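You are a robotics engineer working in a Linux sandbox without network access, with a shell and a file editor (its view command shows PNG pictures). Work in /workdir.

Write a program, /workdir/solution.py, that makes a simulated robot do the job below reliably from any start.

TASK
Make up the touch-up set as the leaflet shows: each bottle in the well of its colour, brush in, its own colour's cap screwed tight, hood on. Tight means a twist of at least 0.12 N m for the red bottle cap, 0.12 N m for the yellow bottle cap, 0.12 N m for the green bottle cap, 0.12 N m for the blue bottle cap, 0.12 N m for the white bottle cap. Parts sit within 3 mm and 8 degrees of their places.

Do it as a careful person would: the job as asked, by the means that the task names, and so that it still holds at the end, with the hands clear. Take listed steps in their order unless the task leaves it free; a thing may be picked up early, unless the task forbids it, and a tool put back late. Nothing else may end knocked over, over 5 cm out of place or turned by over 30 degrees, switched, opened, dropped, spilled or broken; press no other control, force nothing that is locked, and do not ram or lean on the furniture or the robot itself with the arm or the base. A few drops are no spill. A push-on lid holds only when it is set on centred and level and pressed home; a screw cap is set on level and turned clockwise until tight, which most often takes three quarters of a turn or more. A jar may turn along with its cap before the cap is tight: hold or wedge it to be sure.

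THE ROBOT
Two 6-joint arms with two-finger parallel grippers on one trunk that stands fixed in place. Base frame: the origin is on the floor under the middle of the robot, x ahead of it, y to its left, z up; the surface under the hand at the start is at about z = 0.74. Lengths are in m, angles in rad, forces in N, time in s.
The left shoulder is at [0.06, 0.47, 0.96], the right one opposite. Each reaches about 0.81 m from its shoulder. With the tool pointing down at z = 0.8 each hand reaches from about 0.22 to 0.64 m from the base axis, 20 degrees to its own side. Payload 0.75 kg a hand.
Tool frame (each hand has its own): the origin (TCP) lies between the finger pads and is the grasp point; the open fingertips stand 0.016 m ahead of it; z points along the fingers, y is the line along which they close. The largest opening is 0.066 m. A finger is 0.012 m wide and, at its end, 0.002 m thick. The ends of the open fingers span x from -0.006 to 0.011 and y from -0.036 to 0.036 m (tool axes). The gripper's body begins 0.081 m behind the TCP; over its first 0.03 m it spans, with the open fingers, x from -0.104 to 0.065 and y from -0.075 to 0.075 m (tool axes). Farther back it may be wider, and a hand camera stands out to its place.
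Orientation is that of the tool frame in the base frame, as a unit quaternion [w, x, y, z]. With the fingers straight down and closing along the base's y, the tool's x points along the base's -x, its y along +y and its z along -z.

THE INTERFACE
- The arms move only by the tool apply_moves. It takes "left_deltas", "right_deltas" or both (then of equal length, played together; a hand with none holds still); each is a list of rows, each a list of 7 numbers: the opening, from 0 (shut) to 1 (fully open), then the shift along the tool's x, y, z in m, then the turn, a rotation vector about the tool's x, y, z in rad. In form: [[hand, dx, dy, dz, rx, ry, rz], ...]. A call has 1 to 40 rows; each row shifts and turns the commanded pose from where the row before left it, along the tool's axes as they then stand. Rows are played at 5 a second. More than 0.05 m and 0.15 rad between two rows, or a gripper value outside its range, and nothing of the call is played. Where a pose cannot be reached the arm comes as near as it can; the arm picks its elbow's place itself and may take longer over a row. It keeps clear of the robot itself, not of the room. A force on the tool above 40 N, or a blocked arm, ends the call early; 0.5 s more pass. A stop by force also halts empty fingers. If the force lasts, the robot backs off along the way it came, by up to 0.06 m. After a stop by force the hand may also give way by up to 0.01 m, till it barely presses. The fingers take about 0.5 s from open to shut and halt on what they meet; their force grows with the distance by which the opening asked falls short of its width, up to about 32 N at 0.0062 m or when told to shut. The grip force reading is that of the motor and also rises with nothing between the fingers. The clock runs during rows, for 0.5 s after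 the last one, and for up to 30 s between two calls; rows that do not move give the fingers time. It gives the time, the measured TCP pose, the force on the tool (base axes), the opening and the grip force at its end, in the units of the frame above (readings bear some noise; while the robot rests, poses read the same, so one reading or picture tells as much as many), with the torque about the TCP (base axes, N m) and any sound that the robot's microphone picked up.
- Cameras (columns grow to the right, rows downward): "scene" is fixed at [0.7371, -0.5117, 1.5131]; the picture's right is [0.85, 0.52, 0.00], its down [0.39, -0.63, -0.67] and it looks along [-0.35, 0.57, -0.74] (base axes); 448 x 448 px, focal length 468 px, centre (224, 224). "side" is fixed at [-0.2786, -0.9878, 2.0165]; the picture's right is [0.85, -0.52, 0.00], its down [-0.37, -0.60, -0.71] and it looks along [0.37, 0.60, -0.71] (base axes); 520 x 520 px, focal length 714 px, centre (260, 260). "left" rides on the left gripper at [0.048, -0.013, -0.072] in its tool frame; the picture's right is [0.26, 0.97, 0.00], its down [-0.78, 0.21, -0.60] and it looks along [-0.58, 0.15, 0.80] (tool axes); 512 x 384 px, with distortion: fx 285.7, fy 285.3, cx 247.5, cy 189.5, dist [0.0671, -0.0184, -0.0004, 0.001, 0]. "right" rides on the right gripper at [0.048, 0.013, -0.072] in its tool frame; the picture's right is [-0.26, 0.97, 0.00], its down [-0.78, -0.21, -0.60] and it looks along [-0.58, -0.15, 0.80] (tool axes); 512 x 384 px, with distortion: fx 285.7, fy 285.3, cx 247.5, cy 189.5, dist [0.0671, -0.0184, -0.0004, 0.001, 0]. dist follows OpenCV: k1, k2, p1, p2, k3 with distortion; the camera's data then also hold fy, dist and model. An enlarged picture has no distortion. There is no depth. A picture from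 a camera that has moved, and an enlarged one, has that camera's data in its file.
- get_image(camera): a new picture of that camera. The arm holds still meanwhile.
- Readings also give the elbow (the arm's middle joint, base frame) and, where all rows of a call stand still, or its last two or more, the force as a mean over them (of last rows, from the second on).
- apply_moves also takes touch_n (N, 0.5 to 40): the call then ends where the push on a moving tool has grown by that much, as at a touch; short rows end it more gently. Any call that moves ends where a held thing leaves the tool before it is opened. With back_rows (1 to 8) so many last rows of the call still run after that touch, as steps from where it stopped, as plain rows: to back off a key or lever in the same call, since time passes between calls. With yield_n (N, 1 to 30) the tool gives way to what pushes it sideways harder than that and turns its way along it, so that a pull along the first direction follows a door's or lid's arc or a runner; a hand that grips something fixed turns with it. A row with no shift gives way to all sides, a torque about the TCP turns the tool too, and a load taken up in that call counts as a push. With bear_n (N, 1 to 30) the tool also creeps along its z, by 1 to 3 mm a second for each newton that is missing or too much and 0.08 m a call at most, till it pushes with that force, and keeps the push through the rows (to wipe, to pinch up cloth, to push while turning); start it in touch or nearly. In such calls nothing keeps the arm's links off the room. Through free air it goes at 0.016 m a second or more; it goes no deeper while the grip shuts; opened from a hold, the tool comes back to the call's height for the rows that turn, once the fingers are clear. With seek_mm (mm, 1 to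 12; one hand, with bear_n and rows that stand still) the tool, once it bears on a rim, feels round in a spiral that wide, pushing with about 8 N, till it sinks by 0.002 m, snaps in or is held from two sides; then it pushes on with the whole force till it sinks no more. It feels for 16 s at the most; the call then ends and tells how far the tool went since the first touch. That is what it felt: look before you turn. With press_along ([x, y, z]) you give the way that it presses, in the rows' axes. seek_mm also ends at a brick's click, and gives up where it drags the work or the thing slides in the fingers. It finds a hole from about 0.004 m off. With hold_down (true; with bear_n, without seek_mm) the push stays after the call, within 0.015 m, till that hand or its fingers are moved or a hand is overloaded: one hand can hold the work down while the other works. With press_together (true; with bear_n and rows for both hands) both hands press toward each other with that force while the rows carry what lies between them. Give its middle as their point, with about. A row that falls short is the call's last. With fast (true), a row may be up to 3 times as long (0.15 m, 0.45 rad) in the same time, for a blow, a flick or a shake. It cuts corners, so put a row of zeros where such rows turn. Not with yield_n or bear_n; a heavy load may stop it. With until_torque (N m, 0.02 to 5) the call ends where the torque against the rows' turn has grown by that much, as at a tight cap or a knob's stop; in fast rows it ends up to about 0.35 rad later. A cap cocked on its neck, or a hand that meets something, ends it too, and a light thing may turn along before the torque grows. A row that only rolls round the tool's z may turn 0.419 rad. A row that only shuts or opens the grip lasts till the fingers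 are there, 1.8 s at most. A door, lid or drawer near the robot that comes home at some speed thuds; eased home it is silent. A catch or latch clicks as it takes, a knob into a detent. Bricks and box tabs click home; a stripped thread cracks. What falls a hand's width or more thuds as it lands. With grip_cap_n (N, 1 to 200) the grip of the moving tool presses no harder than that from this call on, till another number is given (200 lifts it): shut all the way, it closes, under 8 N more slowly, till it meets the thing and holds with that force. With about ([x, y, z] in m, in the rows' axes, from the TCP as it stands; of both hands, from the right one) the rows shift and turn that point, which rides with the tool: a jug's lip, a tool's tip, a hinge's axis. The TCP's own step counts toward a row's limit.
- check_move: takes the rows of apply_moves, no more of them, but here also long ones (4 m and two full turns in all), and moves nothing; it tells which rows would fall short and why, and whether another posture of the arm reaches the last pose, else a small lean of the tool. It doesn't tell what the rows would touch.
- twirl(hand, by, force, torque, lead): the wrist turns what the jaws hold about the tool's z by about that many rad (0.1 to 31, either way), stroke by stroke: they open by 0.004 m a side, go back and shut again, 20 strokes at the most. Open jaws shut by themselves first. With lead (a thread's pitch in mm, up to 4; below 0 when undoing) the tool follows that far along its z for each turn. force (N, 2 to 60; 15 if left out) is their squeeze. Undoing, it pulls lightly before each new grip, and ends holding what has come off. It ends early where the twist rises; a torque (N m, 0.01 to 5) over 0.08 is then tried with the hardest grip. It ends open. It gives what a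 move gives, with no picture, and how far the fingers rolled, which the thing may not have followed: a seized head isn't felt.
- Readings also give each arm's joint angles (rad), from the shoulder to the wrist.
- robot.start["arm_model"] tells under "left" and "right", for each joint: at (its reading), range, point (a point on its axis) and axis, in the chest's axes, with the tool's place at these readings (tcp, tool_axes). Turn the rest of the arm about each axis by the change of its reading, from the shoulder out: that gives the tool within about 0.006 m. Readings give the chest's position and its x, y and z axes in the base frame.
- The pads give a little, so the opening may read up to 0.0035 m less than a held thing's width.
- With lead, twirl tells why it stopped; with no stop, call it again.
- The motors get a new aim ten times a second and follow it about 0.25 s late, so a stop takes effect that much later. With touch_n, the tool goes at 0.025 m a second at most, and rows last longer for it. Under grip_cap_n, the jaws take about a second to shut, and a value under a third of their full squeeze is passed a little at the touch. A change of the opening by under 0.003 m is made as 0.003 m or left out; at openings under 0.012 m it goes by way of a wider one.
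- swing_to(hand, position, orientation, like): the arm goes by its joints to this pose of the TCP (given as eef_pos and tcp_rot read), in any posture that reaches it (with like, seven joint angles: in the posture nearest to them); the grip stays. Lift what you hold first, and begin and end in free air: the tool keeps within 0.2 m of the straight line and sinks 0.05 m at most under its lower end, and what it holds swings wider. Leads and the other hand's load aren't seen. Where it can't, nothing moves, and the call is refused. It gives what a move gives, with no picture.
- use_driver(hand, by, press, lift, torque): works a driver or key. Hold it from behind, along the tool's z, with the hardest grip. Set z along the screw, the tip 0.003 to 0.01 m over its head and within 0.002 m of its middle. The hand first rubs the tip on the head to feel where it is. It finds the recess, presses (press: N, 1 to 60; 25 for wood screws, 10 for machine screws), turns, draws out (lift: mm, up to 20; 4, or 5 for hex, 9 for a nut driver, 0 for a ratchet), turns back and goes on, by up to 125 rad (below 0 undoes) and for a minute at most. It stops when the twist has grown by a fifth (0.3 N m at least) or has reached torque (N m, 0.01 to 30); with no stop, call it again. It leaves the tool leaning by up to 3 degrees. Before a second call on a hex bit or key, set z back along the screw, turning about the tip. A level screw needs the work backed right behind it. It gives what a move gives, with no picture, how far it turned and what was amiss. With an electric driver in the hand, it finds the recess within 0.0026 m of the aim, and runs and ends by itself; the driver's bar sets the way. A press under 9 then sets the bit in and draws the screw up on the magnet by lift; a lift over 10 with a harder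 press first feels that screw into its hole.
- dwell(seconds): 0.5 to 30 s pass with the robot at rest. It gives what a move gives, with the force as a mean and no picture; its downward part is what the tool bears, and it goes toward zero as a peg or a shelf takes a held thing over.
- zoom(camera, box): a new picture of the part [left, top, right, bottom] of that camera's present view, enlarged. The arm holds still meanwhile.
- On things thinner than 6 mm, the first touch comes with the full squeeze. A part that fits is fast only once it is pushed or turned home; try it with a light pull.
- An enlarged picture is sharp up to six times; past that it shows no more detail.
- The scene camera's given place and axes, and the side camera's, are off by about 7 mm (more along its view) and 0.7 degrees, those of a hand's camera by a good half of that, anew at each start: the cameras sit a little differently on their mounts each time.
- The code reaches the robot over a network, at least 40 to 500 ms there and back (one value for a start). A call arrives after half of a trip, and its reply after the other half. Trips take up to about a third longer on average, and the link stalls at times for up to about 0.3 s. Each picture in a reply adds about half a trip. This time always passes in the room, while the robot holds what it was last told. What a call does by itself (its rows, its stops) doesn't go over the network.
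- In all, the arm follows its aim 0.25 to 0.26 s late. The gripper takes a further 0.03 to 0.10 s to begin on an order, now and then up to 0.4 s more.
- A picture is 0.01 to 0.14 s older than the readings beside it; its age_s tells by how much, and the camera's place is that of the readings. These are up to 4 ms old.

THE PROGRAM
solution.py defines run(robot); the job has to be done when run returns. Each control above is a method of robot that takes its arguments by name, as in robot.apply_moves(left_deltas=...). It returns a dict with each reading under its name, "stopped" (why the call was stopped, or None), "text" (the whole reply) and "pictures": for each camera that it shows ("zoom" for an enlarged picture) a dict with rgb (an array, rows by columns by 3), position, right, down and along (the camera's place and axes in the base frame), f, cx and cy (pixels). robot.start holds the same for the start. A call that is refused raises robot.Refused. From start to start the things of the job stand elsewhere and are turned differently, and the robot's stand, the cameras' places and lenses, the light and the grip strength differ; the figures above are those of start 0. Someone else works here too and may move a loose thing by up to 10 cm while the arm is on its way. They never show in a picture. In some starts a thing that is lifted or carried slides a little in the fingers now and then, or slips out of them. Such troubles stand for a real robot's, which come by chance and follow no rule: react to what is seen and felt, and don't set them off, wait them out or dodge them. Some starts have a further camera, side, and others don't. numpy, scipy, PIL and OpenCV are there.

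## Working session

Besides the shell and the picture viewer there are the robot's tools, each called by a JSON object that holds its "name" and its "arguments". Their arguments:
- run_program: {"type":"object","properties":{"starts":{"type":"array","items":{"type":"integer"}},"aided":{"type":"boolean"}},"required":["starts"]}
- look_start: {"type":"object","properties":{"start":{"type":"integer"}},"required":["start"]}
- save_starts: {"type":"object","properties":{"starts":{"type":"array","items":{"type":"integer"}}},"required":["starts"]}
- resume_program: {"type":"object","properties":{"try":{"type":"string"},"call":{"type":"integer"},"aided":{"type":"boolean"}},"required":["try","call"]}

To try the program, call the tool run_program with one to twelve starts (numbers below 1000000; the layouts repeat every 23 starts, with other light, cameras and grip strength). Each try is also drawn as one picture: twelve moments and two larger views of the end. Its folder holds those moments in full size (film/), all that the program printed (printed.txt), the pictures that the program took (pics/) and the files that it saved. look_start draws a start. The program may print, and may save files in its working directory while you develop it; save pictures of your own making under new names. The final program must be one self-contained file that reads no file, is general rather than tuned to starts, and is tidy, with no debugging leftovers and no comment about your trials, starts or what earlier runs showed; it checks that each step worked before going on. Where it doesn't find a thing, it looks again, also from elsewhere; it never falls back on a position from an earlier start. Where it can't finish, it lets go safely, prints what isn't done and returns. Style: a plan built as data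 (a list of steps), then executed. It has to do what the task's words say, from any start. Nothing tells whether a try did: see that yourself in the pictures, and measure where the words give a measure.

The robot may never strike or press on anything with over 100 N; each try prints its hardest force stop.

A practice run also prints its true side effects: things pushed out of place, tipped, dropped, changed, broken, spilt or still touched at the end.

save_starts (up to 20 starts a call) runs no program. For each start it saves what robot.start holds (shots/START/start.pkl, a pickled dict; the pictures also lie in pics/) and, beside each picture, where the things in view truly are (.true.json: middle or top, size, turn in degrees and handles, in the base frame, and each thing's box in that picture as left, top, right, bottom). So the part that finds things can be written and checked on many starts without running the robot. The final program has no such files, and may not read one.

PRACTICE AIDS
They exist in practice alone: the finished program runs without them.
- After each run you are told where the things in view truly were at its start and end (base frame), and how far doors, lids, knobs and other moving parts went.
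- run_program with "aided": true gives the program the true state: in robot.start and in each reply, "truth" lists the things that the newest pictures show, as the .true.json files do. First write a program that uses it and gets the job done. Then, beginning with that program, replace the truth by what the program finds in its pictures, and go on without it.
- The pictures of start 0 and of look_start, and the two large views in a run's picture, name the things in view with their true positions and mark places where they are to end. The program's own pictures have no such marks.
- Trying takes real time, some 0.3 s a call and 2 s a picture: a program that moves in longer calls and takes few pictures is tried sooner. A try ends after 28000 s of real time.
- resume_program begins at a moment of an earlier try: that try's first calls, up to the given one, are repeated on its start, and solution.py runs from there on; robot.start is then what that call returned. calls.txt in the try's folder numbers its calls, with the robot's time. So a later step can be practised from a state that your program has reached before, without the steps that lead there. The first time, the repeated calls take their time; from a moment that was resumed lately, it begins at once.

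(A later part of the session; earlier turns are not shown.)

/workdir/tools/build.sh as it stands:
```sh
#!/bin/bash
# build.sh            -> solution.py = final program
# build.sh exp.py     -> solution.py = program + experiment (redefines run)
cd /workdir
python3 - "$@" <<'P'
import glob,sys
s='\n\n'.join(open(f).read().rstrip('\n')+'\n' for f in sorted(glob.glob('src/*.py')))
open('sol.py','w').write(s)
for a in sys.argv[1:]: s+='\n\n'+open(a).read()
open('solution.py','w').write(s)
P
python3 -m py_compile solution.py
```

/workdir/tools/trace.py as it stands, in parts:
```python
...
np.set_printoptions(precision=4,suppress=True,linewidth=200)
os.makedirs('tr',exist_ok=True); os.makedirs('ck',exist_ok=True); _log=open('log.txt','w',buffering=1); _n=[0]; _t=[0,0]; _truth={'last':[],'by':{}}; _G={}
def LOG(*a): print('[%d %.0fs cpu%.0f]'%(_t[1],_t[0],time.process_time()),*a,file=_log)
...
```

```bash
cd /workdir; cut -d' ' -f4- runs/025_start5/log.txt | cut -c1-250
```

```text
plan hood 11.6 left w50 tilt30>30 to [0.533 0.127 0.813] checks 4
pic 1 locate hood 0.97 133 0.95 [ 0.5 -0.8 -0.8  0.  -0.1 -0.4] | true-est [1.6 5.2 0.7] yaw -90 tilt 0
at grip [ 0.8  1.1 -0.6 -0.  -0.4  0.1]
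take hood width 49.5 of 50.0 open 66
side 1
true-est [1.6 5.  1.3] yaw -90 tilt 0
CRASH Traceback (most recent call last):
"solution.py", line 2123, in guarded
 try: return f(*a)
             ~^^^^
"solution.py", line 2145, in exp
 LOG(tr()); v=world.gaze('scene',carry(seat,corners((-50,50),(-140,140),(-60,150)))); pickle.dump((v.rgb.astype(np.uint8),v.f,v.centre,v.pose,world.tray,arm.pose@thing.in_hand),open('held.pkl','wb'))
              ~~~~~~~~~~^^^^^^^^^^^^^^^^^^^^^^^^^^^^^^^^^^^^^^^^^^^^^^^^^^^^^^^^^^^^
"solution.py", line 958, in gaze
 view = self.zoom(camera, self.fixed_cameras[camera], points)
"solution.py", line 954, in zoom
 return View(self.robot.zoom(camera=camera, box=box)['pictures']['zoom'])
             ~~~~~~~~~~~~~~~^^^^^^^^^^^^^^^^^^^^^^^^
"solution.py", line 2098, in f
 _t[1]+=1; s.see(out,name,kw)
           ~~~~~^^^^^^^^^^^^^
"solution.py", line 2092, in see
 if tkind(t) in('bottle','cap','hood'): _truth['fixed']=[o for o in _truth['fixed'] if o['name']!=t['name']]
                                                                    ~~~~~~^^^^^^^^^


END
```

```bash
cd /workdir && sed -i "s/_truth={'last':\[\],'by':{}}/_truth={'last':[],'fixed':[]}/" tools/trace.py && tools/build.sh tools/trace.py /tmp/e9.py; ls -la --time-style=full-iso runs/022_start5/{log.txt,tr/0001.jpg} runs/022_start18/log.txt runs/023_start18/log.txt | cut -c30-
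```

```text
6 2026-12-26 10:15:41.021962681 +0000 runs/022_start18/log.txt
7 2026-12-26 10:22:56.333943132 +0000 runs/022_start5/log.txt
9 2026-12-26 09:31:52.350795765 +0000 runs/022_start5/tr/0001.jpg
4 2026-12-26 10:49:16.257872179 +0000 runs/023_start18/log.txt
```

{"name": "resume_program", "arguments": {"try": "022_start5", "call": 690, "aided": true}}

```text
start 5: the program ran to its end; ended at 1515 s after 162 calls; force stops 0; side effects: touch hood is still touched; picture: runs/026_start5/film.png
truly, at the start (base frame, m): red touch-up bottle middle [0.547, 0.44, 0.78], turned 33.0 degrees; brush insert middle [0.457, 0.095, 0.76], turned 119.0 degrees; yellow touch-up bottle middle [0.563, 0.313, 0.78], turned -3.0 degrees; brush insert middle [0.379, 0.031, 0.76], turned 149.0 degrees; green touch-up bottle middle [0.379, 0.485, 0.78], turned 119.0 degrees; brush insert middle [0.613, 0.383, 0.76], turned 43.0 degrees; blue touch-up bottle middle [0.351, 0.129, 0.78], turned -68.0 degrees; brush insert middle [0.371, 0.181, 0.76], turned 130.0 degrees; white touch-up bottle middle [0.391, 0.299, 0.78], turned 58.0 degrees; brush insert middle [0.614, -0.108, 0.76], turned 89.0 degrees; clear hood middle [0.62, 0.13, 0.801], turned -90.0 degrees; red bottle cap middle [0.457, -0.263, 0.753], turned -180.0 degrees; yellow bottle cap middle [0.36, -0.026, 0.765], turned 38.0 degrees; green bottle cap middle [0.453, -0.039, 0.765], turned 154.0 degrees; blue bottle cap middle [0.536, -0.258, 0.753], turned 0.0 degrees; white bottle cap middle [0.406, -0.155, 0.765], turned 30.0 degrees
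truly, at the end (base frame, m): red touch-up bottle middle [0.535, 0.23, 0.792], turned -90.0 degrees; yellow touch-up bottle middle [0.535, 0.179, 0.792], turned -90.0 degrees; green touch-up bottle middle [0.534, 0.13, 0.792], turned -90.0 degrees; blue touch-up bottle middle [0.534, 0.08, 0.792], turned -90.0 degrees; white touch-up bottle middle [0.534, 0.029, 0.792], turned -90.0 degrees; clear hood middle [0.533, 0.132, 0.853], turned -90.0 degrees; red bottle cap middle [0.535, 0.23, 0.824], turned 9.0 degrees; yellow bottle cap middle [0.535, 0.179, 0.824], turned -2.0 degrees; green bottle cap middle [0.534, 0.13, 0.824], turned 120.0 degrees; blue bottle cap middle [0.534, 0.08, 0.824], turned 23.0 degrees; white bottle cap middle [0.534, 0.029, 0.824], turned -97.0 degrees; touch-up case middle [0.535, 0.129, 0.767], turned -90.0 degrees; touch-up work board middle [0.496, 0.13, 0.768], turned -90.0 degrees; leaflet middle [0.806, 0.113, 0.873], turned -85.0 degrees
```

```bash
cd /workdir; cut -d' ' -f4- runs/026_start5/log.txt | cut -c1-250
```

```text
plan hood 11.6 left w50 tilt30>30 to [0.533 0.127 0.813] checks 4
pic 1 locate hood 0.99 133 0.98 [ 0.5 -0.8 -0.9 -0.  -0.1 -0.5] | true-est [1.7 5.2 0.9] yaw -90 tilt 0
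at grip [ 1.2 -0.3  0.2 -0.3 -0.2  0.3]
take hood width 49.5 of 50.0 open 66
side 1
true-est [0.4 5.6 0.6] yaw -90 tilt 1
plain 0 0 OUT [-1.2 -0.2 -2.4] [ 0.1 -0.7 -0.7] [ 1.7 -1.2  5.4] Fz 8 true-est [-0.1  4.9 -3.9] yaw -90 tilt 0
      up true-est [ 0.9  5.3 -3.5] yaw -90 tilt 1
tilt 0 0 OUT [-0.4  0.5  0.4] [ 0.8 -0.1 -1.6] [ 2.5 -0.2 -0.2] [ 0.7 -0.9 -0. ] [ 1.8 -1.1  6. ] Fz 12 true-est [ 0.2  5.6 -3.6] yaw -90 tilt 0
      up true-est [ 0.6  5.6 -3.2] yaw -90 tilt 1
tilt 3 0 OUT [-1.2  0.7 -0.4] [-2.5 -0.1 -1.9] [ 1.   0.3 -2. ] [-0.2  0.3 -0.8] [ 2.4 -2.   6.3] Fz 6 true-est [-0.3  5.6 -2.9] yaw -90 tilt 1
      up true-est [ 0.1  5.4 -3.7] yaw -90 tilt 1
tilt -3 0 IN  [ 0.1  0.2 -0.5] [ 0.9 -2.8  5.5] [ 2.1 -1.4  4. ] [ 1.7 -1.2  7. ] [ 5.6 -2.5  3.9] Fz 0 true-est [-0.7  5.8  0.3] yaw -90 tilt 0
      up true-est [-0.8  5.7  0.3] yaw -90 tilt 0
tilt 0 0 IN  [ 0.9  0.6 -1.5] [-1.1 -1.4 -1.5] [ 1.3 -0.3  0. ] [ 0.5 -0.2  3.1] [-2.  -0.6  3.1] Fz 6 true-est [1.7 5.  0.9] yaw -90 tilt 2
      up true-est [1.  5.2 0.7] yaw -90 tilt 2
plain 0 0 OUT [-1.5  4.3 -4. ] [ 5.  -1.2  7.7] Fz 5 true-est [-1.   5.1  0.1] yaw -90 tilt 0
      up true-est [-1.   5.1  1.1] yaw -90 tilt 1
tilt 5 0 IN  [-1.1 -1.1  0.3] [-2.8  0.5 -1.4] [ 0.6 -0.6  0.6] [ 0.6 -0.8  1.8] [-0.8 -0.3  2.8] Fz 6 true-est [-1.5  5.1  0.4] yaw -90 tilt 1
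      up true-est [-1.2  5.1  0.3] yaw -90 tilt 1
tilt -5 0 OUT [ 0.4 -0.1 -1.4] [1.9 1.2 3.8] [1.9 1.7 3.9] [2.3 0.5 7.4] [ 4.9 -3.  18.4] Fz 16 true-est [-2.3  5.1  1.2] yaw -91 tilt 0
      up true-est [-2.2  5.1  1.1] yaw -90 tilt 1
tilt 0 1.5 IN  [-0.7 -0.2  0.7] [ 1.8 -2.1  2.4] [ 2.3 -0.7  1.5] [ 2.5 -1.   5.8] [-0.1 -1.5  2.2] Fz 2 true-est [-0.2  4.7  1.2] yaw -90 tilt 2
      up true-est [0.3 4.7 0.9] yaw -90 tilt 1
tilt 0 -1.5 IN  [0.6 0.8 0.3] [-4.1  0.9 -4. ] [ 0.8  0.7 -1.9] [ 1.4  0.3 -0.7] [-1.  -0.2  2.8] Fz 6 true-est [1.  5.4 1.7] yaw -90 tilt 2
      up true-est [0.6 5.3 1.8] yaw -90 tilt 2
plain 0 0 IN  [-2.2  3.  -0.2] [-0.9 -1.6 -1.4] [-0.4 -2.7  1.5] Fz 5 true-est [0.3 5.6 0.8] yaw -90 tilt 2
      up true-est [1.1 5.6 1.6] yaw -90 tilt 1
plain 2 0 OUT [-1.9  0.3 -4.2] [ 2.4 -1.5  6.5] Fz 8 true-est [-0.8  5.6  1.7] yaw -90 tilt 0
      up true-est [-0.9  5.4  0.9] yaw -90 tilt 1
plain -2 0 OUT [-0.4 -1.2 -1.1] [ 2.9 -1.2  6.7] Fz 10 true-est [-1.7  5.6  1.2] yaw -90 tilt 0
      up true-est [-1.4  5.3  1.8] yaw -90 tilt 1
tilt 0 0 IN  [ 0.8 -0.1  1.4] [-0.8 -1.9  0.6] [ 0.5 -1.  -0.7] [ 0.1 -1.3  0.8] [-3.2 -0.6  3.5] Fz 3 true-est [2.5 4.5 1.6] yaw -90 tilt 4
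      up true-est [1.6 4.9 1.5] yaw -90 tilt 4
tilt 0 3 OUT [-0.1 -1.7 -0. ] [-1.4  1.4  1.3] [-0.5  0.2  0. ] [-0.3 -1.8  6.2] [ 4.5 -1.7 14.1] Fz 10 true-est [-1.8  4.1  1.1] yaw -89 tilt 2
      up true-est [-1.1  4.3  0.9] yaw -90 tilt 1
tilt 0 -3 OUT [ 0.9  0.2 -0.5] [-0.6  1.3  0.3] [ 2.2  2.1 -2. ] [1.8 2.  1.1] [-0.   1.1  4.3] Fz 5 true-est [-0.2  4.5  0.8] yaw -90 tilt 2
      up true-est [0.6 5.1 0.5] yaw -90 tilt 1
tilt 0 0 IN  [0.8 0.2 0.8] [0.2 0.6 1. ] [0.7 0.  1.2] [ 0.5 -0.6  3.4] [ 0.6 -2.2  2.9] Fz 2 true-est [-0.2  4.4  1.2] yaw -90 tilt 1
      up true-est [-0.4  4.8  0.6] yaw -90 tilt 1
END
```

```bash
cd /workdir; for s in 18 0 5 6; do grep -E "strokes|stroke " runs/022_start$s/log.txt | awk '/strokes/{printf "\n%s %s t%s:", $5,$6,$8; next} {printf " %s(w%s)", $5,$9; tot=$7; if ($5<30) printf " =%s", tot}'; done; echo; grep -E "stroke " runs/022_start6/log.txt | head -24 | cut -d' ' -f2,4- | cut -c1-140
```

```text
left 19 t30: 135(w23.9) 135(w24.3) 135(w23.9) 135(w24.3) 136(w23.9) 129(w23.9) 134(w23.9) 2(w24.3) =941 13(w23.9) =954
right 18 t30: 127(w23.9) 127(w23.9) 128(w24.3) 128(w24.3) 128(w23.9) 128(w23.9) 41(w23.9) 3(w24.3) =810
left 25 t8: 180(w23.9) 179(w23.9) 180(w23.9) 180(w23.9) 69(w24.3) 10(w23.9) =798
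right 20 t15: 142(w23.9) 142(w23.9) 143(w24.3) 143(w24.3) 143(w23.9) 79(w24.3) 5(w24.3) =797
left 28 t0: 202(w24.3) 202(w24.3) 203(w23.9) 183(w24.3) 3(w24.3) =793
left 17 t30: 120(w24.3) 120(w24.3) 120(w24.3) 120(w24.3) 121(w24.3) 121(w24.0) 60(w24.3) 3(w24.3) =785
right 16 t30: 112(w24.0) 112(w24.3) 112(w24.6) 112(w24.3) 112(w24.3) 112(w24.6) 112(w24.6) 10(w24.3) =795 15(w24.3) =811
left 21 t15: 150(w24.3) 149(w24.3) 150(w24.3) 150(w24.3) 150(w24.3) 46(w24.3) 18(w24.0) =812
right 21 t15: 150(w24.3) 150(w24.3) 150(w24.3) 150(w24.3) 150(w24.3) 40(w24.3) 15(w24.3) =804
left 20 t15: 142(w24.4) 142(w24.8) 142(w24.4) 142(w24.4) 142(w24.8) 84(w24.4) 4(w24.4) =799
left 16 t23: 112(w24.1) 112(w24.4) 112(w24.4) 112(w24.1) 113(w24.1) 113(w24.4) 112(w24.4) 6(w24.1) =792 9(w24.1) =801
left 14 t30: 97(w24.4) 98(w24.1) 98(w24.4) 98(w24.8) 98(w24.4) 98(w24.4) 98(w24.4) 98(w24.8) 36(w24.1) 6(w24.4) =824
left 28 t0: 203(w24.1) 203(w24.4) 203(w24.4) 187(w24.4) 8(w24.4) =803
left 28 t0: 202(w24.1) 203(w24.4) 203(w24.8) 189(w24.4) 14(w24.4) =811
left 8 t38: 53(w24.1) 53(w24.1) 53(w24.5) 53(w24.5) 53(w24.1) 53(w24.1) 53(w24.5) 53(w24.5) 53(w24.1) 53(w24.1) 53(w24.5) 53(w24.5) 53(w24.5) 53(w24.1) 53(w24.1) 13(w23.8) =808
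right 8 t38: 52(w24.5) 52(w24.5) 53(w24.1) 53(w24.1) 53(w24.5) 53(w24.5) 53(w24.1) 53(w24.1) 53(w24.5) 53(w24.5) 53(w24.1) 53(w24.5) 53(w24.5) 53(w24.5) 53(w24.1) 7(w24.5) =798 8(w24.5) =806
left 12 t38: 83(w24.1) 82(w24.8) 83(w24.5) 83(w24.1) 82(w24.5) 83(w24.5) 83(w24.1) 83(w24.1) 83(w24.5) 40(w24.5) 5(w24.5) =789
right 13 t38: 89(w24.5) 90(w24.1) 90(w24.5) 90(w24.1) 90(w24.1) 90(w24.1) 91(w24.1) 91(w24.1) 77(w24.1) 4(w24.5) =802
left 13 t30: 90(w24.1) 90(w24.1) 90(w24.1) 90(w24.1) 90(w24.1) 90(w24.1) 90(w24.1) 91(w24.1) 70(w24.1) 10(w24.1) =803
716s stroke 53 total 53 w 24.1 T [-0.04 -0.08  0.06] F [-10.9   5.5   2.1] off [-0.8 -1.5  1.4]
722s stroke 53 total 106 w 24.1 T [-0.06 -0.15  0.08] F [-9.2  5.9  1.4] off [-1.2 -0.7 -0.6]
729s stroke 53 total 159 w 24.5 T [-0.07 -0.2   0.04] F [-9.6  5.3 -0.1] off [-1.3 -0.7 -1.3]
737s stroke 53 total 212 w 24.5 T [-0.09 -0.17  0.07] F [-9.2  5.9  1.3] off [-1.9 -0.4 -0.8]
744s stroke 53 total 264 w 24.1 T [-0.1  -0.16  0.09] F [-8.8  5.3  0.9] off [-1.  -1.5 -0.2]
751s stroke 53 total 317 w 24.1 T [-0.09 -0.16  0.12] F [-10.2   5.3   1.5] off [-1.8 -1.  -1.4]
758s stroke 53 total 370 w 24.5 T [-0.1  -0.22  0.09] F [-8.8  5.4  1.4] off [-0.6 -1.2  1.2]
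765s stroke 53 total 423 w 24.5 T [-0.13 -0.15  0.08] F [-10.6   5.8   1.2] off [-1.3 -2.  -0. ]
772s stroke 53 total 476 w 24.1 T [-0.1  -0.16  0.08] F [-8.8  5.   1.1] off [-0.9 -1.5  0.6]
779s stroke 53 total 530 w 24.1 T [-0.14 -0.27  0.07] F [-7.3  4.4  0. ] off [-2.2 -0.6 -1. ]
786s stroke 53 total 583 w 24.5 T [-0.1  -0.15  0.08] F [-10.5   5.1   1. ] off [-1.3 -2.9  0.6]
793s stroke 53 total 636 w 24.5 T [-0.14 -0.16  0.08] F [-9.1  5.7  0.8] off [-1.  -2.9  0.9]
800s stroke 53 total 689 w 24.5 T [-0.07 -0.15  0.04] F [-9.7  5.9  1.6] off [-0.5 -2.  -0.2]
807s stroke 53 total 742 w 24.1 T [-0.11 -0.18  0.07] F [-9.4  4.8  1.7] off [-1.6 -2.6  0.8]
814s stroke 53 total 795 w 24.1 T [ 0.04  0.04 -0.07] F [-2.6  1.5  1.6] off [-0.3 -1.2 -0.7]
821s stroke 13 total 808 w 23.8 T [-0.13 -0.03 -0.02] F [-0.1 -0.3 -0.6] off [1.6 0.1 1.1]
854s stroke 52 total 52 w 24.5 T [ 0.15 -0.17  0.09] F [-7.7 -8.9  0.7] off [-0.4 -0.9 -1.4]
860s stroke 52 total 105 w 24.5 T [-0.03  0.07  0.04] F [-8.8 -9.8  0.8] off [-0.3  0.7 -1.5]
867s stroke 53 total 157 w 24.1 T [ 0.22 -0.15  0.09] F [-9.2 -8.6  0.7] off [-0.2 -0.1 -0.5]
873s stroke 53 total 210 w 24.1 T [ 0.13 -0.12  0.1 ] F [ -9.3 -11.6   0.3] off [-1.8  0.3 -2.5]
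880s stroke 53 total 263 w 24.5 T [ 0.25 -0.17  0.09] F [ -8.3 -10.1   0.2] off [ 0.   0.2 -2.1]
886s stroke 53 total 316 w 24.5 T [ 0.3  -0.12  0.1 ] F [-8.  -9.5  0.8] off [-1.   0.7 -0.9]
893s stroke 53 total 369 w 24.1 T [ 0.16 -0.02  0.08] F [ -9.4 -10.7   1.6] off [-0.2  1.2 -1.8]
899s stroke 53 total 421 w 24.1 T [ 0.16 -0.07  0.08] F [ -9.1 -10.5   0.4] off [ 0.8  1.5 -0. ]
```

```bash
cd /workdir && ls runs/022_start18/pics | sort -n | sed -n '1,8p;100,110p' | tr '\n' ' '; ls runs/022_start18/pics | wc -l; du -sh runs/022_start18 runs; df -h /workdir | tail -1; cat runs/022_start18/pics/$(ls runs/022_start18/pics | grep json | sort -n | sed -n 60p); grep -n "zoom" runs/022_start18/calls.txt | sed -n '55,58p' | cut -c1-200; cat tools/shapefit.py | head -70
```

```text
000_left.json 000_left.png 000_right.json 000_right.png 000_scene.json 000_scene.png 000_side.json 000_side.png 105_zoom.png 107_zoom.json 107_zoom.png 110_zoom.json 110_zoom.png 112_zoom.json 112_zoom.png 119_zoom.json 119_zoom.png 120_zoom.json 120_zoom.png 370
83M	runs/022_start18
2.3G	runs
/dev/vda        252G  5.3G   76G   7% /
{"position": [0.5308, 0.36, 0.924], "right": [-0.12, 0.9903, 0.07], "down": [0.9545, 0.0957, 0.2824], "along": [0.273, 0.1007, -0.9567], "f": 665.4, "cx": 257.3, "cy": 395.2, "age_s": 0.07}108:108 182.6 s zoom
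110:110 186.5 s zoom
116:116 197.2 s zoom
117:117 197.5 s zoom
"""Joint fit of shape parameters and per-group pose nudges on edges.
group = dict(views=[(view,arg)], pose=4x4 (current), pose0, spread, about)"""
from viz import *; from sol import *
def rimidx(shape,pose,view,count=300,solids=()):
    eye=carry(inv(pose),view.eye); out=[]
    for n,piece in enumerate(shape):
        if piece.look is None or piece.facing is not None and piece.facing@unit(eye-piece.middle)<0.15: continue
        px,depth=view.project(carry(pose,piece.points))
        if depth.min()<0.002: continue
        loop=cv2.convexHull(px.astype(np.float32),returnPoints=False)[:,0]
        steps=np.roll(px[loop],-1,0)-px[loop]; sizes=np.linalg.norm(steps,axis=1)+1e-9
        ends=np.cumsum(sizes); marks=np.arange(2,ends[-1],max(4,1200/count)); k=np.searchsorted(ends,marks)
        t=(1-(ends[k]-marks)/sizes[k]); i,j=loop[k],np.roll(loop,-1)[k]
        t=t*depth[i]/(t*depth[i]+(1-t)*depth[j])
        P=piece.points[i]*(1-t[:,None])+piece.points[j]*t[:,None]
        keep=view.sees(carry(pose,P),solids)
        for o in shape:
            if o is not piece and o.planes is not None: keep&=~o.hides(P,eye,0.1*MM if piece.facing is None else -0.2*MM)
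        N=np.c_[steps[k,1],-steps[k,0]]/sizes[k,None]
        if keep.any(): out.append((n,i[keep],j[keep],t[keep,None],N[keep],np.tile(LOOKS[piece.look],(keep.sum(),1))))
    return out
def pts(shape,idx): return np.vstack([shape[n].points[i]*(1-t)+shape[n].points[j]*t for n,i,j,t,_,_ in idx])
def jointfit(build,par,sig,groups,widths=(12,8,5,3,2,1.5,1,1),par0=None,verbose=True):
    par=dict(par); par0=par0 or dict(par); names=list(sig); n=len(names)
    for width in widths:
        cache={}
        def shapes(arg):
            if arg not in cache: cache[arg]=[build(par,arg)]+[build({**par,k:par[k]+.05},arg) for k in names]
            return cache[arg]
        data=[]
        for g in groups:
            Js,Ss,Es=[],[],[]; about=carry(g['pose'],g.get('about',np.zeros(3)))
            for v,arg in g['views']:
                sh=shapes(arg); idx=rimidx(sh[0],g['pose'],v,solids=g.get('solids',()))
                if not idx: continue
                P0=pts(sh[0],idx); N=np.vstack([x[4] for x in idx]); L=np.vstack([x[5] for x in idx]); P=carry(g['pose'],P0)
                s,e=edge_profiles(v,v.project(P)[0],N,L,int(max(6,3*width))); m=rim_motion(v,P,N,about)
                Jp=np.stack([(((pts(x,idx)-P0)@g['pose'][:3,:3].T)*m[:,:3]).sum(1)/.05 for x in sh[1:]],1) if n else np.zeros((len(P),0))
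                Js.append(np.c_[Jp,m]);Ss.append(s);Es.append(e)
            data.append(tuple(map(np.concatenate,(Js,Ss,Es))) if Js else None)
        x=np.zeros(n+6*len(groups))
        for it in range(5):
            H=np.zeros((len(x),len(x)));b=np.zeros(len(x)); sg=np.array([sig[k] for k in names])
            H[:n,:n]=np.diag(sg**-2.); b[:n]=np.array([par0[k]-par[k] for k in names])/sg**2; sup=[]
            for gi,(g,d) in enumerate(zip(groups,data)):
                c=np.r_[np.arange(n),n+6*gi+np.arange(6)].astype(int); Pi=np.linalg.inv(g['spread']); A=shift(g.get('about',np.zeros(3)))
                H[np.ix_(c[n:],c[n:])]+=Pi; b[c[n:]]+=Pi@gap(g['pose']@A,g['pose0']@A)
                if d is None: continue
                J,s,e=d; miss=e-(J@x[c])[:,None]; w=s/(1+(miss/width)**2)**2; k=w.argmax(1); r=np.arange(len(k))
                t=w[r,k]/max(width,1)**2*0.15
                H[np.ix_(c,c)]+=(J.T*t)@J; b[c]+=(J.T*t)@e[r,k]; g['sup']=np.clip((s*(abs(miss)<1)).max(1)/.5,0,1).mean(); sup.append(g['sup'])
            x=np.linalg.solve(H,b)
        for k,dx in zip(names,x): par[k]+=dx
        for gi,g in enumerate(groups):
            A=shift(g.get('about',np.zeros(3))); g['pose']=nudged(g['pose']@A,x[n+6*gi:n+6*gi+6])@inv(A)
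        if verbose: print(width,'sup',np.mean(sup).round(3))
    sd=np.sqrt(np.diag(np.linalg.inv(H))[:n])
    print({k:round(float(v),2) for k,v in par.items()}); print('sd',{k:round(float(v),2) for k,v in zip(names,sd)})
    return par
def drawidx(v,shape,pose,sc=1,gamma=1,text='',solids=()):
    im=cv2.resize((255*(np.clip(v.rgb,0,255)/255)**gamma).astype(np.uint8)[:,:,::-1].copy(),None,fx=sc,fy=sc,interpolation=cv2.INTER_CUBIC)
    idx=rimidx(shape,pose,v,solids=solids)
    if idx:
        for u in v.project(carry(pose,pts(shape,idx)))[0]: cv2.circle(im,tuple((((u+.5)*sc-.5)*16).astype(int)),10,(255,0,255),-1,cv2.LINE_AA,4)
    if text: cv2.putText(im,text,(3,14),0,.45,(0,0,0),3); cv2.putText(im,text,(3,14),0,.45,(0,255,255),1)
    return im
```

```bash
cd /workdir && wc -l src/*.py tools/*.py
```

```text
    21 src/00_head.py
   135 src/10_geometry.py
   102 src/20_shapes.py
   255 src/30_vision.py
   204 src/40_arm.py
    76 src/50_calibration.py
   251 src/60_world.py
   237 src/62_finding.py
    56 src/63_marks.py
   107 src/65_survey.py
   181 src/70_plan.py
   174 src/80_hands.py
   224 src/90_job.py
    28 tools/dev.py
    26 tools/dims.py
    20 tools/evalfind.py
     7 tools/loads.py
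    55 tools/meas.py
    14 tools/mont.py
    29 tools/offline.py
    45 tools/recs.py
    66 tools/shapefit.py
    81 tools/trace.py
    90 tools/trace_old.py
    15 tools/truth.py
    31 tools/viz.py
  2530 total
```

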